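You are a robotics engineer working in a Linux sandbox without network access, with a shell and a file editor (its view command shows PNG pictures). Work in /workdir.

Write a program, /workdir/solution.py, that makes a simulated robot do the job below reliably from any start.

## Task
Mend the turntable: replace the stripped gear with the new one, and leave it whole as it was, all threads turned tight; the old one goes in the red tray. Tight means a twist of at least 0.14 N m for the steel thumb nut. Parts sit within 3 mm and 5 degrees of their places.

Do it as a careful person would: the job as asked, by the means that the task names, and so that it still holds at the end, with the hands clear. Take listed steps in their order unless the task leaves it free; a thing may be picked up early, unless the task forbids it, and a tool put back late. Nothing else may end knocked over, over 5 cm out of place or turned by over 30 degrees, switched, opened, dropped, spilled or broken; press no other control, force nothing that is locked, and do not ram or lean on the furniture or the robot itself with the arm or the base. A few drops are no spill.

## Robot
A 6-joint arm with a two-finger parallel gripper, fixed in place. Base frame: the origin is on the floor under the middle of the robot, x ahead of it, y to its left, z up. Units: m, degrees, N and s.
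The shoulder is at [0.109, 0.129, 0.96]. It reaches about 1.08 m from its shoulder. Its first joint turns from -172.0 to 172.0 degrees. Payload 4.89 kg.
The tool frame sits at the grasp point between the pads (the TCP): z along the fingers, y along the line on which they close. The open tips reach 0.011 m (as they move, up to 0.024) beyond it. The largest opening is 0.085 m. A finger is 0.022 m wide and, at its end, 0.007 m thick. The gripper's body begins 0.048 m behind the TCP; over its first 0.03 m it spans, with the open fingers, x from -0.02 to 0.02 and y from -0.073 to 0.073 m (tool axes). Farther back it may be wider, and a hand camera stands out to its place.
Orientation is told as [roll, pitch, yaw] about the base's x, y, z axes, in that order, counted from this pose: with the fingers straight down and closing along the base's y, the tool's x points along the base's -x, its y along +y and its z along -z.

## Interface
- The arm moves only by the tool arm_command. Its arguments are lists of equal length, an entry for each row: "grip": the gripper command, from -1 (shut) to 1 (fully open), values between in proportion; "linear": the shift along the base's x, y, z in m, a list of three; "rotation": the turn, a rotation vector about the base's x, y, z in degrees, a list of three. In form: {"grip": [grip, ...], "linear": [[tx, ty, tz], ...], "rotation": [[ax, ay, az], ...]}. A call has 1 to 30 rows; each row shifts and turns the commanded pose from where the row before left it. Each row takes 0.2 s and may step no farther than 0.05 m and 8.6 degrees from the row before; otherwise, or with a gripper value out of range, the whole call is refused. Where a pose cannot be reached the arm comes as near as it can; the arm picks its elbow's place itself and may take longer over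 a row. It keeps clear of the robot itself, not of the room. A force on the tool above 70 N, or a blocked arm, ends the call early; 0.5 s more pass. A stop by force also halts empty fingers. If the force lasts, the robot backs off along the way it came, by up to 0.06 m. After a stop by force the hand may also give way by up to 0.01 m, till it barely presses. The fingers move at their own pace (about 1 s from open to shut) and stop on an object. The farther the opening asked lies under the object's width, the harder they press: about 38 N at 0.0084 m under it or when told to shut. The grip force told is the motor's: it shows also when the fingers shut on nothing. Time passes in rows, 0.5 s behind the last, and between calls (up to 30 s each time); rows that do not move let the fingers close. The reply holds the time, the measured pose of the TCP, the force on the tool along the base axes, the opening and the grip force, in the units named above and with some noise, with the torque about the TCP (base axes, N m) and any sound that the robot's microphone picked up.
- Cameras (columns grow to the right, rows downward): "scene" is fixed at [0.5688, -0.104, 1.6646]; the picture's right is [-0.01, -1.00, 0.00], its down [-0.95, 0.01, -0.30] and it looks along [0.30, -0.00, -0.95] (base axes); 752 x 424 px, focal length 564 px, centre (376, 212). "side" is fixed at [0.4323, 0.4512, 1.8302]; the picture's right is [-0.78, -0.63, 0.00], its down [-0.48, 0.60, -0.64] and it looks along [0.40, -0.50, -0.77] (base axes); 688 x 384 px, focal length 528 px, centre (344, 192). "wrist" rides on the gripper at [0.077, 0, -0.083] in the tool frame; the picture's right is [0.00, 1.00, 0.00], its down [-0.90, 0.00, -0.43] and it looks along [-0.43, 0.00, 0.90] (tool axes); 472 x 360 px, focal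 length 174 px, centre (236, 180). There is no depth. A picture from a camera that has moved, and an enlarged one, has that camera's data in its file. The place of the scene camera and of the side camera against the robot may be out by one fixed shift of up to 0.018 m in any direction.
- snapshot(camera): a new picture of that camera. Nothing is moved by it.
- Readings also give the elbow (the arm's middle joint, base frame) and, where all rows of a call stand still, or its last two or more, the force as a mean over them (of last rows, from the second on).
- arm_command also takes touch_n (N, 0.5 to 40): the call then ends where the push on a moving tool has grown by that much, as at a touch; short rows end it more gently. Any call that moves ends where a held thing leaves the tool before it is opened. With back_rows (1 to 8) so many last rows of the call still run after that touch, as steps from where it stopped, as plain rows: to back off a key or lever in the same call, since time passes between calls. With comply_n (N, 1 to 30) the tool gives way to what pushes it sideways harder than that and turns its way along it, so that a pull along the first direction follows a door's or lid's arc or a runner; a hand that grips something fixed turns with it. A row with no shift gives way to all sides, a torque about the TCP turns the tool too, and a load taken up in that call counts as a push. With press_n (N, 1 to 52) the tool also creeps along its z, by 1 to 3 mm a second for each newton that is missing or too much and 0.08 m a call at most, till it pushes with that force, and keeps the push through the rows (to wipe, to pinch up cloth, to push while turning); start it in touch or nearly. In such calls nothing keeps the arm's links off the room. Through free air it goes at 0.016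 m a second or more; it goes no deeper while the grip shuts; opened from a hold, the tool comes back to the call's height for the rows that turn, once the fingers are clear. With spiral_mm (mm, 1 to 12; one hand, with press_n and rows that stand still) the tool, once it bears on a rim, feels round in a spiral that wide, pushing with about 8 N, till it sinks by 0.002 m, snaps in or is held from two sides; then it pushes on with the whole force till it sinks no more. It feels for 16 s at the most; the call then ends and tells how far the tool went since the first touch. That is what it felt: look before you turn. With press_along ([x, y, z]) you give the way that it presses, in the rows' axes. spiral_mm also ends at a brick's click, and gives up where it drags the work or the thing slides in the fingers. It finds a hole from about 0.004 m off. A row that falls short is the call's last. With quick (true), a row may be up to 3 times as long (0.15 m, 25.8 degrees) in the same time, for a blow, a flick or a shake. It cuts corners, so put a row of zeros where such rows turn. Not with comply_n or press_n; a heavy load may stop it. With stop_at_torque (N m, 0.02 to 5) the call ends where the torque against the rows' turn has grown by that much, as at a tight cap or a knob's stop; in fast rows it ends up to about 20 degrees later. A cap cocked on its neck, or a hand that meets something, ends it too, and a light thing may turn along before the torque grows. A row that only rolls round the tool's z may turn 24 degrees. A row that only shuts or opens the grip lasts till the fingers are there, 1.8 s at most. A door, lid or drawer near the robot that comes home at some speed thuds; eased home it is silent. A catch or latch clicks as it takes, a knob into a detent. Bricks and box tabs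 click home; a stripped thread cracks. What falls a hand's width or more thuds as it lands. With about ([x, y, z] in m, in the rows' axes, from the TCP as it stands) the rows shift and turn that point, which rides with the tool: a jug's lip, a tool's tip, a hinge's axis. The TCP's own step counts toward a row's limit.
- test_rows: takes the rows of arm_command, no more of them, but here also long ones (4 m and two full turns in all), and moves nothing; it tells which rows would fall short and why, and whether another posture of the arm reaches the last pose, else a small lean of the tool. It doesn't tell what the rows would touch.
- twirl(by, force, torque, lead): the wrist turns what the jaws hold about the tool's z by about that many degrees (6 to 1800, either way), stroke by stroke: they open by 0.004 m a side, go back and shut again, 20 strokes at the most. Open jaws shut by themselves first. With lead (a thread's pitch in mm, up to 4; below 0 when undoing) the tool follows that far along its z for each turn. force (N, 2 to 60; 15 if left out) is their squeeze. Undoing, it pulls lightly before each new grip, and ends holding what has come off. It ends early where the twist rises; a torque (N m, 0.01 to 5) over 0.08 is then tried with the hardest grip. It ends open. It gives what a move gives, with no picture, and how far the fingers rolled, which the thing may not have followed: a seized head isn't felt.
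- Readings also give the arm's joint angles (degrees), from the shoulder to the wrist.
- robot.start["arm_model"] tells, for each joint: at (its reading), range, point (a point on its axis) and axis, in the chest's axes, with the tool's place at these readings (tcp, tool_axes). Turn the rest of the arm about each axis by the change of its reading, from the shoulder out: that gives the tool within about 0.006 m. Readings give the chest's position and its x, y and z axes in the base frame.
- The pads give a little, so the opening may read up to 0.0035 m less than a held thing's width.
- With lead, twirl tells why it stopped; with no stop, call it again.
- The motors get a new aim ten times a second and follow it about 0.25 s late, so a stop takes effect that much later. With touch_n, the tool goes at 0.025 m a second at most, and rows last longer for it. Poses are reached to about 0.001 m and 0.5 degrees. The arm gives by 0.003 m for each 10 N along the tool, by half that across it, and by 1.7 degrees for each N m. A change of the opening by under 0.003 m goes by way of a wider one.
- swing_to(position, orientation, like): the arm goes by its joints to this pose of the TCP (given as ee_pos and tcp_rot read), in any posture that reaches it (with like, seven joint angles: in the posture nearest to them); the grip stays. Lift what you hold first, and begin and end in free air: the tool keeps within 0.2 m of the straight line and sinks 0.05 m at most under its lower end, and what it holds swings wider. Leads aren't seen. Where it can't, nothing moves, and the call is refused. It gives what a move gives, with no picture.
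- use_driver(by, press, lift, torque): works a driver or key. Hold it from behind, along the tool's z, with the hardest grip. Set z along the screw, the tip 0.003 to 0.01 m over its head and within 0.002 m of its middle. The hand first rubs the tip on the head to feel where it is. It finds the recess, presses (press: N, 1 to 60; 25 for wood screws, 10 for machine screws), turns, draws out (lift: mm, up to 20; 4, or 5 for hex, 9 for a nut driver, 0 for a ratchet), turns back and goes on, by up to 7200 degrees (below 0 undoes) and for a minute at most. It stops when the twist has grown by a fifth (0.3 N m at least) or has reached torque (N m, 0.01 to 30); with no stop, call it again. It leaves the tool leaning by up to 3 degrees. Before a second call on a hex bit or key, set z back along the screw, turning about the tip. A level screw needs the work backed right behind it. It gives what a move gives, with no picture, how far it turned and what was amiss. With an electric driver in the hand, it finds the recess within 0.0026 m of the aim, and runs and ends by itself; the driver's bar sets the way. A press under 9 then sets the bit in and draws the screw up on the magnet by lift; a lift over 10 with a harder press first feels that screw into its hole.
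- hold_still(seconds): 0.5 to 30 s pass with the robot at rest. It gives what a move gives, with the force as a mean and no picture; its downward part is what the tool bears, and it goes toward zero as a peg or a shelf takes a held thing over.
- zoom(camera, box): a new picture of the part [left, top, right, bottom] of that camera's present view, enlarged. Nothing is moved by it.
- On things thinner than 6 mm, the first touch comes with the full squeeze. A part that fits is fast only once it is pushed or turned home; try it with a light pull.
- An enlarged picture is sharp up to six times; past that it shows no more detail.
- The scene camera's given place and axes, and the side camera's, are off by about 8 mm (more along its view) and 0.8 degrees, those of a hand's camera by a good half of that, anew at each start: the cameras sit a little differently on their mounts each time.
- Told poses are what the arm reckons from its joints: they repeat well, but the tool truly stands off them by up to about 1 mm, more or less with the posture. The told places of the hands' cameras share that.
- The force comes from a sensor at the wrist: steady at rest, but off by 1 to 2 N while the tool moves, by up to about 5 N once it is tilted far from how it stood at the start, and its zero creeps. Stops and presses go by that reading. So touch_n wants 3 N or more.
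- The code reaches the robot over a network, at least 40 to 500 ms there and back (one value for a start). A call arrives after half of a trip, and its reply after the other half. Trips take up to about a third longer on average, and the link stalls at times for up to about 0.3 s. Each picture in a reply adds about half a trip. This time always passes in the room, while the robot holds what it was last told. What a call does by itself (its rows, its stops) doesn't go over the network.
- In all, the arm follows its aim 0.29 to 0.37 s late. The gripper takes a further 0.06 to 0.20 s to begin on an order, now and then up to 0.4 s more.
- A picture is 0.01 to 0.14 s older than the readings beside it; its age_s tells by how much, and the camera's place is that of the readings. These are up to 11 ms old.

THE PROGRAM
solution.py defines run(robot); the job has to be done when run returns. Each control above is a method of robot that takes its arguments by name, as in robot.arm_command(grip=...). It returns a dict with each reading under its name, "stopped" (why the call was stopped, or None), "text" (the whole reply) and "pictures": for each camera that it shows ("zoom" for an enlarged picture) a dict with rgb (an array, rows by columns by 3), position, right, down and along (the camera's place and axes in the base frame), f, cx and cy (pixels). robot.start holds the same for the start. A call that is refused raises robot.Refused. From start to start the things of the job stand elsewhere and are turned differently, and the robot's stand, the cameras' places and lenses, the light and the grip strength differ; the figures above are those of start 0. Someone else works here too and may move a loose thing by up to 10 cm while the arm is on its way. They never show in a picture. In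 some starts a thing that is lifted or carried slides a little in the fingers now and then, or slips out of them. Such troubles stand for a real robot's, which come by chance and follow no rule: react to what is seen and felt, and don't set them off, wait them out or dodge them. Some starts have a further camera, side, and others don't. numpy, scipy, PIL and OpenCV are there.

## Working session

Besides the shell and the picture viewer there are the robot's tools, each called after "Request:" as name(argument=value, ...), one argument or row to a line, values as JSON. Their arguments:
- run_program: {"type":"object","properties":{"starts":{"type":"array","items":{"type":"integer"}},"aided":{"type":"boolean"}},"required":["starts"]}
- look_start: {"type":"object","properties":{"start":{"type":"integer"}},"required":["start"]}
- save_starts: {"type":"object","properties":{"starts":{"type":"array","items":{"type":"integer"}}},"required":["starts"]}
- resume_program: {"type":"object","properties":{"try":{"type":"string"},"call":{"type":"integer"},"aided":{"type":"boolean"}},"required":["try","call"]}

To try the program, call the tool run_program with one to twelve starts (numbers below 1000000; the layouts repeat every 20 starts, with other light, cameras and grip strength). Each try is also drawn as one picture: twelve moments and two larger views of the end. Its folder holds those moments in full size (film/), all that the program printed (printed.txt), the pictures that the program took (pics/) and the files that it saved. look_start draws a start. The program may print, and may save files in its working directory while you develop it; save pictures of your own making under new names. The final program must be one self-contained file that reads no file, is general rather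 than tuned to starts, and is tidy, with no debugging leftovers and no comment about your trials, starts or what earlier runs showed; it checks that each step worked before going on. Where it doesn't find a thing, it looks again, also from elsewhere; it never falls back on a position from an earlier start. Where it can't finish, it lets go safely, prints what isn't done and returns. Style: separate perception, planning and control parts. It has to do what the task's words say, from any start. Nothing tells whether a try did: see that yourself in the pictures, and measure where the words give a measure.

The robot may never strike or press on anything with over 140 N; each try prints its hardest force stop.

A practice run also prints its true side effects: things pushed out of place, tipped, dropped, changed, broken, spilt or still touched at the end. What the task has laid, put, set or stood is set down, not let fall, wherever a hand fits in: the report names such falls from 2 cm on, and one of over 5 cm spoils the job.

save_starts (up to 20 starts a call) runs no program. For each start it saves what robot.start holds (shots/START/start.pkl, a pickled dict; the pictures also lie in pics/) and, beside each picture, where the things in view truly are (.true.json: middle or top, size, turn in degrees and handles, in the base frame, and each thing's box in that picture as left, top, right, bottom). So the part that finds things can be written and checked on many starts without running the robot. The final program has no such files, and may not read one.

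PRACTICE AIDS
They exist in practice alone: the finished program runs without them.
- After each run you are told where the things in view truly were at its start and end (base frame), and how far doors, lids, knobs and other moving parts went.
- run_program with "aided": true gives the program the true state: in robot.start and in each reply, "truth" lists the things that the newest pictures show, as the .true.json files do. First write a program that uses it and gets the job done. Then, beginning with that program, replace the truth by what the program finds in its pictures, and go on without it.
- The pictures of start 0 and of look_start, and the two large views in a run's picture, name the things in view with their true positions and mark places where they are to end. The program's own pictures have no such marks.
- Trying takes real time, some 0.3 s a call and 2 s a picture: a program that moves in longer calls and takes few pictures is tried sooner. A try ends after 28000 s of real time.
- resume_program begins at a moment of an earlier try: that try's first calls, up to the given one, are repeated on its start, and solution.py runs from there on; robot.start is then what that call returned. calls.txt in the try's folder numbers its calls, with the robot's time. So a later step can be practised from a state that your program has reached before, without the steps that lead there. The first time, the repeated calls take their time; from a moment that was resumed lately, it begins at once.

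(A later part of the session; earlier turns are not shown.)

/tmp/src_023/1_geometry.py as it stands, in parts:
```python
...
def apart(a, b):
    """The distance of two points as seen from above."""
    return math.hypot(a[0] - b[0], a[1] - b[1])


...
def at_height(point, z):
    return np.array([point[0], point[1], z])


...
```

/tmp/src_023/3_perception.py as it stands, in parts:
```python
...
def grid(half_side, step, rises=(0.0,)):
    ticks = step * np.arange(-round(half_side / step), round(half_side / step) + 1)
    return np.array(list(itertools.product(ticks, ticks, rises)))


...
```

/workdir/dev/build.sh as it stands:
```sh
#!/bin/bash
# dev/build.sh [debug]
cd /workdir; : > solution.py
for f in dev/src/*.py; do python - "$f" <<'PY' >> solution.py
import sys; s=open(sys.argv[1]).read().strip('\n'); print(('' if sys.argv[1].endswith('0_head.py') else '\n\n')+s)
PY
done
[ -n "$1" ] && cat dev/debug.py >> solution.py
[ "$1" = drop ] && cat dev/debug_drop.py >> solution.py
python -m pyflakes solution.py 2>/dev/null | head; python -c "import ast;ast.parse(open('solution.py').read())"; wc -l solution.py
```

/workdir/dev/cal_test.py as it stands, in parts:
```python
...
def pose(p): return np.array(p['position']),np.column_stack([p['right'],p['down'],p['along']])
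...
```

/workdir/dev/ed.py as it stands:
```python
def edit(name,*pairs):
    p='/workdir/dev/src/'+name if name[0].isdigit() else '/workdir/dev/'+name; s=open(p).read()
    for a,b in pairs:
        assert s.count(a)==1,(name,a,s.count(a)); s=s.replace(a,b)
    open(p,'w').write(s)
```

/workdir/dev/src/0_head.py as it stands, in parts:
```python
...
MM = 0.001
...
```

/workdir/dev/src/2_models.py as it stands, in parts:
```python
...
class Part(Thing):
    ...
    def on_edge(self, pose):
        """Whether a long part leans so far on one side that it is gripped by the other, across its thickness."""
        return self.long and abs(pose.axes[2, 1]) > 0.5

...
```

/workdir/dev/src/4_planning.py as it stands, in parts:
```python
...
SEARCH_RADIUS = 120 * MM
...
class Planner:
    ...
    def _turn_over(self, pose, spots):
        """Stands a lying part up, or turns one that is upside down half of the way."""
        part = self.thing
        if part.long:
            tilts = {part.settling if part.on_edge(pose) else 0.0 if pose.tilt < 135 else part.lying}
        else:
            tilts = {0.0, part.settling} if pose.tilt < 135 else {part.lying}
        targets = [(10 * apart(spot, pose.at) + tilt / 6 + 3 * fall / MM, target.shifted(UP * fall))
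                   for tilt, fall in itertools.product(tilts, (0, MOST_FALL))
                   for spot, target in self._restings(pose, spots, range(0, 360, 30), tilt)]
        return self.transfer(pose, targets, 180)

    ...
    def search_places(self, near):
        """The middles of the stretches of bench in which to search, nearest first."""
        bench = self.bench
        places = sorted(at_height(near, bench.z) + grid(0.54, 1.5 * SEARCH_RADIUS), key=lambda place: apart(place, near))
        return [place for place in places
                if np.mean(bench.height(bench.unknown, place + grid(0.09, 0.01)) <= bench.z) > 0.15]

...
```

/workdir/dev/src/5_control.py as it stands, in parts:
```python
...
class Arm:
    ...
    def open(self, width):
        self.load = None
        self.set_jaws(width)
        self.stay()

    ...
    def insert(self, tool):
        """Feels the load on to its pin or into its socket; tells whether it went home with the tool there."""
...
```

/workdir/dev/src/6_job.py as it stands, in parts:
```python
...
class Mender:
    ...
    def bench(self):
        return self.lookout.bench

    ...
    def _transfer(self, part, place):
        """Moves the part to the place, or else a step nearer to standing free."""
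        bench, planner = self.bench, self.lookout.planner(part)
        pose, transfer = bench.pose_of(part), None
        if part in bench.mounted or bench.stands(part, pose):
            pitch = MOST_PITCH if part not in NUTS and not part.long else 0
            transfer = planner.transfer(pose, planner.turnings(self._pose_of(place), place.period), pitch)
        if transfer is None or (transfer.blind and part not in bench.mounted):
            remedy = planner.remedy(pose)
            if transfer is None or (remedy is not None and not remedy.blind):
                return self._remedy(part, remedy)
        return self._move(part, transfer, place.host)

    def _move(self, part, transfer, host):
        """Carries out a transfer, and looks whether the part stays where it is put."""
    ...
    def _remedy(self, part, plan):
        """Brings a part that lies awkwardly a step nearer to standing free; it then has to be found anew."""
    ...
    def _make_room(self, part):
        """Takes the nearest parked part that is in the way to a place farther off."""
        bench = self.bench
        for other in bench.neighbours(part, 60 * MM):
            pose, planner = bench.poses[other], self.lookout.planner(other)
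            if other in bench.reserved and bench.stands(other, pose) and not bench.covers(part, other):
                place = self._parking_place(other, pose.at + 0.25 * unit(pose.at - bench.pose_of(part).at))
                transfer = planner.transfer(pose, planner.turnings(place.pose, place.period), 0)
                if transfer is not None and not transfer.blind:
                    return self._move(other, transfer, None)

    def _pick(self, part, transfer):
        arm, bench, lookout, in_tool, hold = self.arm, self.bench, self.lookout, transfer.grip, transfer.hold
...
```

```bash
cd /workdir && cat dev/src/5_control.py
```

```text
# ---------------------------------------------------------------- control

ROW_TURN, ROW_ROLL, CALL_ROWS = 8.3, 23.5, 30
WOUND_UP = 168.0            # the last joint's angle at either end of a stroke
UNDO_STROKE, DO_UP_STROKE = 336.0, 325.0
SEAT_TOLERANCE = 1.2 * MM
UNSEEN_SLIDE = 1.5 * MM     # how much lower in the fingers the load may sit without its showing
DANGLE = 40 * MM            # how much lower a loose load may hang
TIPS_GIVE = 0.5 * MM        # at a light touch
DRAGGING_PRESS, TIGHTENING_TORQUE = 6, 0.2


class Dropped(Setback):
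    """A part has left the fingers, at about this pose."""

    def __init__(self, part, pose):
        super().__init__(f'the {part.name} slipped out of the fingers')
        self.part, self.pose = part, pose


class Arm:
    """Moves the tool, and keeps track of the pose last asked of it and of what it holds."""

    def __init__(self, robot):
        self.robot, self.reading = robot, robot.start
        self.jaws, self._unladen, self._held_width, self._opening = 1.0, 0.0, 0.0, 0.0
        self.load, self.grip = None, None       # the part held, and its pose in the tool frame
        self.loose = False                      # whether it has shifted from that pose in some unknown way
        self._anchor()

    @property
    def tool(self):
        turned = Rotation.from_euler('xyz', self.reading['tcp_rot'], degrees=True).as_matrix()
        return Pose(self.reading['ee_pos'], turned @ FINGERS_DOWN)

    @property
    def width(self):
        return self.reading['gripper_width']

    def outline(self):
        """Points of all that rides with the tool, in its frame."""
        if self.load is None:
            return np.vstack([hand(self.width).points, hand((self.jaws + 1) * FULL_OPENING / 2).points, CAMERA_BODY])
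        may_slide = max(np.ptp(self.load.band) - 10 * MM, 0.0)
        shifts = grid(DANGLE / 2, DANGLE / 2, (DANGLE,)) if self.loose else np.outer((0.0, may_slide), UP)
        load = np.vstack([self.grip.out(self.load.shape.points) + shift for shift in shifts])
        return np.vstack([hand(self.width).points, CAMERA_BODY, load])

    def take(self, part, grip, opening):
        """Notes that the shut fingers hold this part, and how wide they are to open from it."""
        self.load, self.grip, self.loose = part, grip, False
        self._held_width, self._opening = self.width, opening

    def release(self):
        self.open(max(self._opening, self.width + 4 * MM))

    def _watch_load(self):
        if self.width < 3 * MM or 'left the tool' in (self.reading['stopped'] or ''):
            part, self.load = self.load, None
            raise Dropped(part, self.tool @ self.grip)
        if abs(self.width - self._held_width) > MM and not self.loose:
            self.loose = True
            raise Setback('it has shifted in the fingers')

    def _anchor(self):
        self.aim, self._samples = self.tool, 1

    def _send(self, rows, **options):
        """Runs rows of (shift, turn); tells whether they were stopped."""
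        for first in range(0, len(rows), CALL_ROWS):
            shifts, turns = np.array(rows[first:first + CALL_ROWS]).transpose(1, 0, 2)
            self.reading = self.robot.arm_command(
                grip=[self.jaws] * len(shifts), linear=shifts.tolist(), rotation=turns.tolist(), **options)
            self.aim = functools.reduce(lambda aim, row: aim.moved(*row), zip(shifts, turns), self.aim)
            self._correct_aim(shifts.sum(axis=0), options)
            if self.load is not None:
                self._watch_load()
            if self.reading['stopped']:
                return True
        return False

    def _correct_aim(self, shift, options):
        """A touch leaves the aim somewhere on its line; free moves average the servo's scatter out."""
        miss, stopped = self.tool.at - self.aim.at, self.reading['stopped']
        if stopped and 'touch_n' in options:
            self.aim = self.aim.shifted(unit(shift) * (miss @ unit(shift)))
        elif stopped or 'press_n' in options or np.linalg.norm(miss) > 5 * MM:
            self._anchor()
        elif np.linalg.norm(shift) > 8 * MM:
            self._samples = min(self._samples + 1, 4)
            self.aim = self.aim.moved(miss / self._samples, turn_between(self.aim.axes, self.tool.axes) / self._samples)

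    def _rows(self, poses, step):
        """Rows through the poses; each makes up for the rounding of the one before."""
        rows, asked = [], self.aim
        for pose in poses:
            start, shift, spin = asked, pose.at - asked.at, turn_between(asked.axes, pose.axes)
            count = math.ceil(max(np.linalg.norm(shift) / step, np.linalg.norm(spin) / ROW_TURN, 1))
            for share in np.arange(1, count + 1) / count:
                wanted = start.moved(share * shift, share * spin)
                rows.append(((wanted.at - asked.at).round(4), turn_between(asked.axes, wanted.axes).round(1)))
                asked = asked.moved(*rows[-1])
        return rows

    def go(self, *poses):
        """Moves through free air."""
        stopped = self._send(self._rows(poses, 45 * MM if self.load is None else 25 * MM))
        if stopped or np.linalg.norm(self.tool.at - poses[-1].at) > 5 * MM:
            raise Setback(f'the arm did not get through ({self.reading["stopped"] or "out of reach"})')

    def feel_to(self, point, force=6, step=5 * MM):
        """Goes straight to a point unless it meets that force; tells whether it did."""
        return self._send(self._rows([Pose(point, self.aim.axes)], step), touch_n=force)

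    def stay(self, rows=1, **options):
        self._send(np.zeros((rows, 2, 3)), **options)

    def weigh(self):
        self.stay(3)
        return self.reading['mean force'][2]

    def set_jaws(self, width):
        """Sets the opening for the moves to come."""
        self.jaws = min(1.0, 2 * width / FULL_OPENING - 1)

    def open(self, width):
        self.load = None
        self.set_jaws(width)
        self.stay()

    def shut(self):
        self._unladen = self.reading['ft_force'][2]
        self.set_jaws(0.0)
        self.stay()

    def lift_to(self, point):
        """Lifts the load straight up to a point; tells whether it came freely."""
        for _ in range(4):
            if not self.feel_to(point, force=7):
                return True
            if self.weigh() < self._unladen - 6:
                break
        return False

    def set_down(self, point, doubt=10 * MM):
        """Comes down till the tool or its load bears on something; gives how far over the point that was."""
        if not self.feel_to(point + UP * doubt, force=5):
            self.feel_to(point - UP * (doubt + 2 * MM), force=4, step=1.5 * MM)
        return self.tool.at[2] - point[2]

    def drag(self, shift):
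        """Presses on what the finger tips touch, and slides it over the bench."""
        self.stay(3, press_n=DRAGGING_PRESS, press_along=[0, 0, -1])
        self._send(self._rows([self.aim.shifted(shift)], 2 * MM), press_n=DRAGGING_PRESS, press_along=[0, 0, -1])
        self.open(self.width + 6 * MM)

    def insert(self, tool):
        """Feels the load on to its pin or into its socket; tells whether it went home with the tool there."""
        for _ in range(3):
            touched = self.feel_to(at_height(self.aim.at, tool.at[2] - 5 * MM), force=5, step=2 * MM)
            if self.tool.at[2] - tool.at[2] < SEAT_TOLERANCE:
                return touched
            self.stay(3, press_n=8, spiral_mm=3, press_along=[0, 0, -1])
            self._send(self._rows([Pose(at_height(tool.at, self.aim.at[2]), tool.axes)], 2 * MM))
            if self.tool.at[2] - tool.at[2] < SEAT_TOLERANCE + UNSEEN_SLIDE:
                return True
        return False

    def roll(self, angle, rise=0.0, **options):
        """Turns the upright tool about itself, anticlockwise as seen from above."""
        shares = np.linspace(0, 1, math.ceil(max(abs(angle) / ROW_ROLL, 1)) + 1)
        steps = zip(np.diff((shares * rise).round(4)).round(4), np.diff((shares * angle).round(1)).round(1))
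        return self._send([(UP * shift, UP * spin) for shift, spin in steps], **options)

    def wind_up(self, way):
        """Rolls back as far as the wrist goes, ready for a stroke anticlockwise (1) or clockwise (-1)."""
        self.roll(self.reading['joint angles'][-1] - way * WOUND_UP)

    def _thread_holds(self, weight):
        """Pulls lightly at the nut, and comes back; tells whether it held."""
        start = self.aim
        self._send(self._rows([start.shifted(UP * 2.5 * MM)], MM))
        holds = self.weigh() - weight < -2.5
        if holds:
            self._send(self._rows([start], 5 * MM))
        return holds

    def unscrew(self, nut, stud_top):
        """Turns the nut between the open fingers off; 'stud_top' is the TCP's place with it at the thread's end."""
        weight, point = self.weigh(), self.aim.at
        for _ in range(11):
            self.shut()
            if abs(self.width - nut.width) > 4 * MM:
                raise Setback('the fingers did not close on it')
            rise = min(UNDO_STROKE / 360 * THREAD_PITCH, max(stud_top[2] - point[2], 0.0))
            self.roll(UNDO_STROKE, rise)
            point = at_height(stud_top, point[2] + rise)
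            if point[2] > stud_top[2] - 0.2 * MM and not self._thread_holds(weight):
                return
            self.open(nut.width + 10 * MM)
            self.wind_up(1)
            self.go(Pose(point, self.aim.axes))
        raise Setback('it did not come off its thread')

    def screw_down(self, nut, stud_top, weight):
        """Starts the held nut, which bears on the thread's end, and turns it down tight. Ends open."""
        lead = DO_UP_STROKE / 360 * THREAD_PITCH
        self.roll(-DO_UP_STROKE, -lead, stop_at_torque=0.25)
        if not self._thread_holds(weight):
            raise Setback('the thread did not catch')
        for stroke in range(1, int(THREAD_LENGTH / lead)):
            self.open(nut.width + 10 * MM)
            self.wind_up(-1)
            self.go(Pose(stud_top - UP * stroke * lead, self.aim.axes))
            self.shut()
            if self.roll(-DO_UP_STROKE, -lead, stop_at_torque=0.25):
                break
        self.open(nut.width + 10 * MM)
        self.roll(self.reading['joint angles'][-1])
        self.go(Pose(stud_top - UP * (THREAD_LENGTH - 0.5 * MM), self.aim.axes))

    def tighten(self):
        """Twirls the nut between the open fingers; tells whether the twist rose to the tightening torque."""
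        for _ in range(4):
            self.reading = self.robot.twirl(by=720, force=30, lead=THREAD_PITCH / MM, torque=TIGHTENING_TORQUE)
            self._anchor()
            if 'rose to the torque' in self.reading['text']:
                return True
        return False


class Eye:
    """The camera on the hand."""

    def __init__(self, robot, arm):
        self.robot, self.arm, self.mount = robot, arm, CAMERA_MOUNT
        self.whole = robot.start['pictures']['wrist']

    def shoot(self, points=None):
        """A picture and the tool's pose; enlarged on the points, if any are given."""
        if points is None:
            picture = self.robot.snapshot(camera='wrist')['pictures']['wrist']
        else:
            picture = self.robot.zoom(camera='wrist', box=self._frame(points))['pictures']['zoom']
        return picture, Pose(self.arm.tool.at, told_camera(picture).axes @ CAMERA_MOUNT.axes.T)

    def _frame(self, points):
        size = np.array(self.whole['rgb'].shape[1::-1])
        pixels = View(self.whole, self.arm.tool @ self.mount).project(points).clip(0, size)
        half = (np.clip(np.max(np.ptp(pixels, axis=0) / size), 0.17, 1.0) * size / 2).astype(int)
        middle = np.clip((pixels.min(axis=0) + pixels.max(axis=0)) / 2, half, size - half).astype(int)
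        return np.r_[middle - half, middle + half].tolist()

    def view(self, points=None):
        picture, tool = self.shoot(points)
        screens = [(hand(self.arm.width), tool)]
        if self.arm.load is not None:
            screens.append((self.arm.load.shape, tool @ self.arm.grip))
        return View(picture, tool @ self.mount, screens)

    def view_of_load(self):
        """A view of the held part, in the tool frame."""
        picture, _ = self.shoot(surroundings(self.arm.load, self.arm.tool @ self.arm.grip, 15 * MM))
        return View(picture, self.mount, [(hand(self.arm.width), Pose(np.zeros(3)))])
```

```bash
cd /workdir && cat dev/src/0_head.py dev/src/2_models.py; cat dev/debug_drop.py
```

```text
"""Mends the turntable: takes it apart, swaps the stripped gear, builds it up again.

Parts of this file:
  geometry    poses, and shapes made of prisms
  models      the turntable's parts, the things beside it, the hand
  perception  fits those shapes to the edges in pictures
  planning    free bench space, grasps and carrying paths
  control     moves of the arm, fitting by touch, turning nuts
  job         the order of work, its checks and its recoveries
"""
import contextlib
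import functools
import itertools
import math
from dataclasses import dataclass, replace

import cv2
import numpy as np
from scipy.ndimage import maximum_filter1d
from scipy.optimize import least_squares
from scipy.spatial.transform import Rotation

MM = 0.001
UP = np.array([0.0, 0.0, 1.0])


class Trouble(Exception):
    """A step cannot be finished."""


class Setback(Exception):
    """One attempt has failed; look again and try anew."""



# ---------------------------------------------------------------- models
# Outlines are in mm. A thing's origin lies under its middle; the base's x points to the deck's end.

def rounds(*tiers):
    """Discs on one axis, each given as (diameter, low, high)."""
    return [Prism(circle(diameter), low, high) for diameter, low, high in tiers]


def corners(x, y):
    return itertools.product((-x, x), (-y, y))


def every(step, most=180):
    return tuple(range(0, most + 1, step))


@dataclass(frozen=True, eq=False)
class Thing:
    name: str
    shape: Shape
    period: float = 0.0         # the turn about its z after which it looks the same; 0 if it is round
    blur: float = 0.6 * MM      # detail finer than this (teeth, knurls) is not in the shape
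    tilts: tuple = (0,)         # how it may lie after a fall
    two_sided: bool = False     # the same either way up

    @property
    def long(self):
        return self.shape.size[0] > 2 * self.shape.size[1]

    @property
    def least_share(self):
        """How many of its edges have to show for it to count as seen; teeth make edges ragged."""
        return 0.33 if self.blur >= TEETH else 0.42


@dataclass(frozen=True)
class Hold:
    """A place to grip a part: the fingers close along the frame's y, round a band on its z."""
    frame: Pose
    width: float
    band: tuple
    in_windows: bool = False    # the finger tips go through the part, with little room to open

    @property
    def opening(self):
        return self.width + (4 * MM if self.in_windows else FINGER_SPARE)


@dataclass(frozen=True, eq=False)
class Part(Thing):
    seat: Pose = None           # its place on the base
    entry: float = 0.0          # how far over the seat it is clear of pins and sockets
    width: float = 0.0          # across the band where it is gripped
    band: tuple = (0.0, 0.0)    # the heights over its foot between which it is gripped
    lying: float = 90.0         # its tilt when it lies on its side
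    settling: float = 0.0       # a tilt from which it falls on to its foot
    bar: tuple = None           # the place along it and the width of a bar between two windows

    @property
    def tip_span(self):
        """The opening with which the finger tips press on it to drag it."""
        return (40 if self.long else 2) * MM

    def on_edge(self, pose):
        """Whether a long part leans so far on one side that it is gripped by the other, across its thickness."""
        return self.long and abs(pose.axes[2, 1]) > 0.5

    def holds(self, pose):
        """The places where it can be gripped at this pose."""
        holds = [Hold(pose, self.width, self.band)]
        if self.on_edge(pose):
            length, breadth, thickness = self.shape.size
            upward, band = turn('x', -math.copysign(90, pose.axes[2, 1])), (breadth / 2 - 13 * MM, breadth / 2)
            holds = [Hold(pose @ Pose((share * length, 0, thickness / 2), upward), thickness, band)
                     for share in (0, -0.3, 0.3)]
        if self.bar:
            holds.append(Hold(pose @ Pose((self.bar[0], 0, 0)), self.bar[1], self.band, in_windows=True))
        return holds


def make_part(name, prisms, along, level, entry, width, band, **more):
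    return Part(name, Shape(*prisms), seat=Pose(np.array([along, 0, level]) * MM), entry=entry * MM,
                width=width * MM, band=(band[0] * MM, band[1] * MM), **more)


SHAFT, STUD, BLACK_PIN, BRASS_PIN, SOCKET = 37.4, 92.5, 3.4, -25.6, -49.6
TEETH = 1.0 * MM
THREAD_LENGTH, THREAD_PITCH = 6 * MM, 1 * MM

DECK = make_part('deck', [Prism(box(136, 30, corner=3), 0, 10.5), mark(circle(8.2), 0, 10),
                          mark(box(134, 16.6), None, 11.5), *[mark(box(135, 1.4, 0, y), None, 14) for y in (-5, 5)]],
                 SHAFT, 64, entry=11, width=30, band=(0, 11), period=180, settling=55,
                 tilts=(0, 14, 28, 48, 68, 90, 112, 136, 160, 180))
DISC = make_part('index disc', rounds((49, 0, 8)) + [mark(circle(8.1), 0, 8)],
                 SHAFT, 56, entry=19, width=49, band=(0, 8), blur=TEETH, tilts=every(18, 90), two_sided=True)
MOTOR = make_part('motor', rounds((11, 0, 8), (23.5, 27, 50)) + [
    Prism(box(16, 16), 11, 19), Prism(box(28, 28, corner=3.5), 19, 27), mark(circle(6), None, 50)],
    SOCKET, 31, entry=20, width=24, band=(28, 50), period=90, lying=95, tilts=(*every(19, 160), 180))
NUT_COLLAR = Thing('collar', Shape(*rounds((14, 0, 2)), spacing=1.5), blur=0.4 * MM)
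NUTS = [make_part(name, rounds((14, 0, 2), (22, 2, 11)) + [mark(circle(6.3), 0, 11)],
                  along, 50, entry=12, width=22, band=(2, 11), blur=0.8 * MM, tilts=every(30))
        for name, along in (('thumb nut at the deck', STUD), ('thumb nut at the motor', -STUD))]
PLATE = make_part('bearing plate', [Prism(box(211, 56, corner=5), 0, 8)] + [mark(outline, 0, 8) for outline in (
    circle(6.5, STUD + 0.5), circle(6.5, 0.5 - STUD), circle(5.5, BLACK_PIN + 0.5), circle(5.5, BRASS_PIN + 0.5),
    circle(12.5, SHAFT + 0.5), box(16.5, 16.5, SOCKET + 0.5), box(35, 12, -10.5, 16), box(35, 12, -10.5, -16),
    box(16, 34, 67))],
    -0.5, 42, entry=33, width=56, band=(0, 8), period=360, settling=55, tilts=(0, 12, 24, 40, 55, 75),
    two_sided=True, bar=(-10.5 * MM, 20 * MM))
BRASS_GEAR = make_part('brass gear', rounds((15, 0, 10), (36.3, 10, 18), (11, 18, 19)) + [mark(circle(5), 0, 19)],
                       BRASS_PIN, 21, entry=28, width=35, band=(10, 18), blur=TEETH, tilts=every(20))
BLACK_GEAR = make_part('black gear', rounds((15, 0, 9.5), (45, 9.5, 17), (12, 17, 28)) + [mark(circle(5), 0, 28)],
                       BLACK_PIN, 12, entry=37, width=43, band=(9, 17), blur=TEETH, tilts=every(18))
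OLD_GEAR, NEW_GEAR = (
    make_part(name, rounds((54, 0, 8), (12, 8, 43), (8, 43, 60)),
              SHAFT, 12, entry=22, width=12, band=(15, 44), blur=TEETH, lying=113, settling=25, tilts=every(16, 150))
    for name in ('stripped gear', 'new gear'))

TAKING_APART = [DECK, DISC, MOTOR, *NUTS, PLATE, BRASS_GEAR, BLACK_GEAR, OLD_GEAR]
BUILDING_UP = [NEW_GEAR, BLACK_GEAR, BRASS_GEAR, PLATE, *NUTS, MOTOR, DISC, DECK]

BASE = Thing('turntable', Shape(
    Prism(box(226, 90, corner=5), 0, 9.7),
    *[mark(circle(6, x, y), None, 10.3) for x, y in corners(104.4, 36.1)],
    *[Prism(circle(diameter, x), low, high) for x, diameter, low, high in (
        (STUD, 13.3, 9, 42), (-STUD, 13.3, 9, 42), (STUD, 5.2, 42, 60), (-STUD, 5.2, 42, 60),
        (BLACK_PIN, 4, 9, 48), (BRASS_PIN, 4, 9, 48), (BRASS_PIN, 9, 9, 21), (SHAFT, 4, 9, 32))]), period=180)
REST = Thing('motor rest', Shape(Prism(box(48, 48, corner=3.5), 0, 21), mark(circle(21.8), None, 21)), period=90)
TRAY = Thing('red tray', Shape(
    Prism(box(103, 103, corner=6), 0, 4),
    *[Prism(box(*size, x, y), 4, 29.5) for size, x, y in (
        ((3, 100), 53.5, 0), ((3, 100), -53.5, 0), ((100, 3), 0, 53.5), ((100, 3), 0, -53.5))], spacing=5), period=90)
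BENCH_HEIGHT = 0.75         # of a usual table; the first look starts from it, and a touch measures it
MOTOR_IN_REST, TRAY_FLOOR = 2 * MM, 4 * MM
MOTOR_CAP = Thing('motor cap', Shape(*rounds((23.5, -4, 0)), mark(circle(6), None, 0), spacing=1))

TURNTABLE_OUTLINE = Thing('turntable', Shape(
    BASE.shape.prisms[0],
    *[part.shape.prisms[index].moved(*part.seat.at[[0, 2]] / MM)
      for part, index in ((PLATE, 0), (DECK, 0), (DISC, 0), (MOTOR, 1), (NUTS[1], 0))], spacing=6), period=360)


@functools.lru_cache(maxsize=None)
def assembly(parts):
    """The base with these parts on their seats, as one thing."""
    prisms = [prism.moved(*part.seat.at[[0, 2]] / MM) for part in parts for prism in part.shape.prisms]
    return Thing('turntable', Shape(*BASE.shape.prisms, *prisms), period=360)


def turned_like(thing, pose, former):
    """The same pose of a symmetric thing, named so that it is as upright and as like its former one as can be."""
    if thing.two_sided and pose.tilt > 90:
        pose = pose @ Pose(UP * thing.shape.size[2], turn('x', 180))
    spun = [pose @ Pose.upright(np.zeros(3), spin) for spin in np.arange(0, 360, thing.period or 2)]
    return min(spun, key=lambda option: angle_of(option.axes @ former.axes.T))


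FINGERS_DOWN = np.diag([-1.0, 1.0, -1.0])
FULL_OPENING = 85 * MM
FINGER_SPARE = 14 * MM      # how much wider than a part the fingers open
PAD_HALF = 11 * MM
CAMERA_MOUNT = Pose((0.077, 0, -0.083), turn('y', -25.5) @ turn('z', 90))


def tip_reach(width):
    """How far the finger tips reach beyond the TCP at this opening."""
    return math.sqrt(0.0575 ** 2 - (width / 2 - 0.0055) ** 2) - 0.0326


def hand(width):
    """The gripper with its camera, in the tool frame."""
    return _hand(round(width / MM))


@functools.lru_cache(maxsize=None)
def _hand(width):
    half, tip = width / 2, tip_reach(width * MM) / MM
    links = ((22, half, half + 7.5, tip - 38, tip), (20, half + 7, half + 15, tip - 50, tip - 14),
             (38, half + 4, half + 30, -60, tip - 38))
    fingers = [Prism(box(wide, outer - inner, 0, side * (inner + outer) / 2), low, high)
               for side in (-1, 1) for wide, inner, outer, low, high in links]
    return Shape(*fingers, Prism(box(40, 146), -78, -60), Prism(box(40, 60), -78, -48),
                 Prism(circle(84), -200, -78), spacing=7)


CAMERA_BODY = CAMERA_MOUNT.out(Shape(Prism(box(50, 50), -30, 4), spacing=10).points)

UPPER_ARM_AND_FOREARM, WRIST_ASIDE, WRIST_LINK, WRIST_TO_TCP, WRIST_RADIUS = 0.817, 0.134, 0.1, 0.242, 0.06

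# ---- practice only: lets go of loads at random points of the way
import zlib
def _arm_drop(m, part, t):
    rng = G.setdefault('rng', np.random.default_rng(zlib.crc32(m.lookout.robot.start['pictures']['scene']['rgb'].tobytes())))
    first = G['tag'] not in G.setdefault('tasks', set()); G['tasks'].add(G['tag'])
    G['drop'] = first and rng.random() < DROP_SHARE.get(part.name, 0.3)
DROP_SHARE = {'motor': .5, 'bearing plate': .5, 'brass gear': .5, 'deck': .4, 'index disc': .2}
wrapm(Mender, '_pick', before=_arm_drop)
_go0 = Arm.go
def _go(arm, *poses):
    if arm.load is not None and G.get('drop') and len(poses) > 1:
        G['drop'] = False; k = G['rng'].uniform(0, len(poses)); path = [arm.aim, *poses]; a, b = path[int(k)], path[int(k) + 1]
        _go0(arm, *path[1:int(k) + 1], Pose(a.at + (k % 1) * (b.at - a.at), a.axes))
        part, pose = arm.load, arm.tool @ arm.grip
        log('  DROP', part.name, G['mender'].bench.poses[BASE].into(pose.at) * 1e3, '#', G['n'])
        arm.open(arm.width + 8 * MM); arm.stay(4); arm.set_jaws(0.0)
        raise Dropped(part, pose)
    _go0(arm, *poses)
Arm.go = _go
```

```bash
cd /workdir && cat > /tmp/p.py <<'EOF'
import sys; sys.path.insert(0,'/workdir/dev')
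from ed import edit
edit('4_planning.py', ("""        if part.long:
            tilts = {part.settling if part.on_edge(pose) else 0.0 if pose.tilt < 135 else part.lying}
        else:
            tilts = {0.0, part.settling} if pose.tilt < 135 else {part.lying}
""", """        if pose.tilt >= 135 and not part.on_edge(pose):
            tilts = {part.lying}
        else:
            tilts = {0.0} if part.long and not part.on_edge(pose) else {0.0, part.settling}
"""))
edit('5_control.py', ("""    def open(self, width):
        self.load = None
""", """    def open(self, width):
        self.load, self._opening = None, 0.0
"""), ("""            part, self.load = self.load, None
""", """            part, self.load, self._opening = self.load, None, 0.0
"""), ("""self.open(max(self._opening, self.width + 4 * MM))""", """self.open(self._opening if self._opening > self.width + 3 * MM else self.width + 8 * MM)"""))
edit('6_job.py', ("""                    return self._move(other, transfer, None)
""", """                    self._move(other, transfer, None)
                    return
"""), ("""                return self._remedy(part, remedy)
        return self._move(part, transfer, place.host)
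""", """                self._remedy(part, remedy)
                return
        self._move(part, transfer, place.host)
"""))
EOF
python /tmp/p.py; grep -n "def _let_go" -A12 /tmp/src_023/6_job.py; awk 'length>120 {print FILENAME": "FNR}' dev/src/*.py; cat dev/debug.py
```

```text
446:    def _let_go(self):
447-        """Opens the fingers; what they hold is first lowered till it bears on something."""
448-        arm, part = self.arm, self.arm.load
449-        if part is not None:
450-            arm.set_down(arm.aim.at - UP * (part.shape.lowest(arm.aim @ arm.grip) - self.bench.z))
451-            self.bench.missing[part] = arm.tool @ arm.grip
452-        arm.open(arm.width + FINGER_SPARE)
453-
454-
455-def run(robot):
456-    mender = Mender(robot)
457-    try:
458-        mender.mend()
dev/src/4_planning.py: 466


# ================================================================ DEBUG LAYER (not in the final file)
import pickle, sys, time, traceback
np.set_printoptions(precision=1, suppress=True, linewidth=200)
LOG = open('log.txt', 'w'); PICS = []; G = {'truth': [], 'time': 0, 'tag': ''}
def log(*a): print(*a, file=LOG); LOG.flush()
STD = ('time', 'ee_pos', 'tcp_rot', 'ft_force', 'moment', 'gripper_width', 'gripper_force', 'joint angles', 'elbow', 'chest position', 'chest axes', "joints allow a turn about the tool's z of")
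TRUE = {DECK: 'turntable deck', DISC: 'blue index disc', MOTOR: 'turntable motor', NUTS[0]: 'steel thumb nut', NUTS[1]: 'steel thumb nut', PLATE: 'aluminium bearing plate', BRASS_GEAR: 'brass step gear',
        BLACK_GEAR: 'black step gear', OLD_GEAR: 'stripped gear', NEW_GEAR: 'new gear', BASE: 'turntable base', REST: 'wooden motor rest', TRAY: 'red tray'}
TRUE = {k.name: v for k, v in TRUE.items()}
def vs_truth(thing, pose):
    c = [t for t in G['truth'] if t['name'] == TRUE.get(thing.name) and 'centre' in t]
    if not c: return ''
    m = pose.out((BASE if thing.name == BASE.name else thing).shape.middle); t = min(c, key=lambda t: apart(t['centre'], m))
    return f"| true-est {(np.array(t['centre']) - m) * 1e3} yaw {wrap(t['yaw'] + 180 - pose.yaw, thing.period or 1e-3):.1f} tilt {t.get('tilt')}/{pose.tilt:.0f}"
class Proxy:
    def __init__(s, r): s.r = r; s.start = r.start; s.Refused = r.Refused
    def __getattr__(s, name):
        def call(**k):
            r = getattr(s.r, name)(**k); G['n'] = G.get('n', 0) + 1
            if r.get('truth') and r.get('pictures'): G['truth'] = r['truth']
            G['time'] = r.get('time', G['time'])
            if 'ee_pos' in r:
                extra = [l for l in r['text'].split('\n') if l.split(':')[0] not in STD]
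                o = {a: b for a, b in k.items() if a not in ('grip', 'linear', 'rotation')}
                d = f"{len(k['grip'])} d{np.sum(k['linear'], 0) * 1e3} r{np.sum(k['rotation'], 0)}" if 'grip' in k else name
                log('      #', G['n'], r['time'], d, r['ee_pos'], r['tcp_rot'], 'F', r['ft_force'], 'w', r['gripper_width'], o or '', extra or '')
            return r
        return call
def wrapm(owner, name, after=None, before=None):
    f = owner[name] if isinstance(owner, dict) else getattr(owner, name)
    def g(*a, **k):
        if before: before(*a, **k)
        t0 = time.process_time(); r = f(*a, **k); G['dt'] = time.process_time() - t0
        if after: after(r, *a, **k)
        return r
    owner.__setitem__(name, g) if isinstance(owner, dict) else setattr(owner, name, g)
def _shot(r, eye, points=None):
    p, tool = r; q = {k: v for k, v in p.items() if k != 'rgb'}; q['png'] = cv2.imencode('.png', p['rgb'])[1]
    fr = sys._getframe(2); names = []
    while fr: names.append(fr.f_code.co_name); fr = fr.f_back
    a = eye.arm; b = G['mender'].bench
    PICS.append(dict(tag=G['tag'], by=[n for n in names if n != 'g' and n[0] != '<'][:4], pic=q, tool=(tool.at, tool.axes), mount=(eye.mount.at, eye.mount.axes), w=a.width, truth=G['truth'], n=G['n'], time=G['time'],
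                     load=a.load and (a.load.name, a.grip.at, a.grip.axes), poses={t.name: (p.at, p.axes) for t, p in b.poses.items()}, mounted=[t.name for t in b.mounted], z=b.z,
                     reserved={t.name: (p.at, p.axes) for t, p in b.reserved.items()}))
wrapm(Eye, 'shoot', _shot)
wrapm(globals(), 'look_up', lambda r, th, pose, v, s: log(f'  look[{len(PICS) - 1}]', th.name, f'share {r.share:.2f} n {r.count} shift {(r.pose.at - pose.at) * 1e3} spin {wrap(r.pose.yaw - pose.yaw):.1f}', vs_truth(th, r.pose)))
def _grip(r, part, grip, view):
    r = (r is not grip, r or grip); s = fit(part, r[1], [view], slack=BETWEEN_PADS); b, a = grip.out(part.shape.corners), s.pose.out(part.shape.corners)
    log(f'  grip[{len(PICS) - 1}]', part.name, 'SLID' if r[0] else 'ok', f'share {s.share:.2f} across {np.linalg.norm(np.cross(a - b, unit(b - view.camera.at)), axis=1).mean() * 1e3:.1f} d {(s.pose.at - grip.at) * 1e3} {angle_of(s.pose.axes @ grip.axes.T):.1f}', vs_truth(part, G['mender'].arm.tool @ r[1]))
wrapm(globals(), 'check_grip', _grip)
wrapm(globals(), 'search', lambda r, th, *a, **k: log(f'  search[{len(PICS) - 1}]', th.name, f"{G['dt']:.0f}s", *[f'\n      {s.pose.at * 1e3} tilt {s.pose.tilt:.0f} yaw {s.pose.yaw:.0f} share {s.share:.2f} n {s.count} {vs_truth(th, s.pose)}' for s in distinct(th, r)[:3]]))
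wrapm(globals(), 'solve_mount', lambda r, *a: log('  mount', (r[0].at - CAMERA_MOUNT.at) * 1e3, turn_between(CAMERA_MOUNT.axes, r[0].axes).round(2).tolist(), 'cap', r[1] * 1e3, 'moved', (r[1] - a[2]) * 1e3, f'err {r[2] * 1e3:.2f}'))
wrapm(Bench, 'enter', lambda r, b, th, pose: log('  enter', th.name, pose.at * 1e3, f'tilt {pose.tilt:.0f} yaw {pose.yaw:.0f}', 'mounted' if th in b.mounted else ''))
wrapm(Bench, 'set_height', before=lambda b, z: log(f'  bench z {b.z * 1e3:.1f} -> {z * 1e3:.1f}'))
def _map(r, b, views): G['unknown'] = b.unknown.copy(); G['corner'] = b.corner
wrapm(Bench, 'map_unknown', _map)
def _plan(m, part, t):
    put = t.target @ t.grip.inverse(); R = m.lookout.reach
    log('  pick', part.name, t.pick.at * 1e3, f'yaw {R.twist_and_lean(t.pick)[0]:.0f} lean {lean_of(t.pick):.0f} ->', put.at * 1e3, f'yaw {R.twist_and_lean(put)[0]:.0f} lean {lean_of(put):.0f}', 'WINDOWS' if t.hold.in_windows else '')
wrapm(Mender, '_pick', before=_plan)
wrapm(Arm, 'drag', before=lambda a, s: log('  drag', s * 1e3))
wrapm(Arm, 'insert', lambda r, a, tool: log('  insert', r, (a.tool.at - tool.at) * 1e3))
wrapm(Arm, 'set_down', lambda r, a, p, **k: log(f'  set_down {r * 1e3:.1f}'))
wrapm(Arm, 'tighten', lambda r, a: log('  tighten', r))
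def _persist(task, attempt):
    G['tag'] = task; log('==', task, G['time'], '#', G.get('n'))
    def logged():
        try: return attempt()
        except Setback as e: log('  SETBACK', e, G['time'], '#', G['n']); raise
    return _persist0(task, logged)
_persist0 = Mender._persist; Mender._persist = staticmethod(_persist)
wrapm(Mender, '__init__', before=lambda m, r: G.__setitem__('mender', m))
_run0 = run
def run(robot):
    try: _run0(Proxy(robot))
    except Exception: print(traceback.format_exc()[-900:]); log(traceback.format_exc())
    finally:
        log('== end', G['time'], time.process_time()); pickle.dump(PICS, open('pics.pkl', 'wb'))
        if 'unknown' in G: np.savez_compressed('unknown.npz', unknown=G['unknown'], corner=G['corner'])
```

```bash
cd /workdir && cat > /tmp/p.py <<'EOF'
import sys; sys.path.insert(0,'/workdir/dev')
from ed import edit
edit('4_planning.py', ("""        bench = self.bench
        places = sorted(at_height(near, bench.z) + grid(0.54, 1.5 * SEARCH_RADIUS), key=lambda place: apart(place, near))
        return [place for place in places
""", """        bench = self.bench
        places = at_height(near, bench.z) + grid(0.54, 1.5 * SEARCH_RADIUS)
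        return [place for place in sorted(places, key=lambda place: apart(place, near))
"""))
EOF
python /tmp/p.py; rm -rf /tmp/src_024; cp -r dev/src /tmp/src_024; dev/build.sh drop
```

```text
2117 solution.py
```

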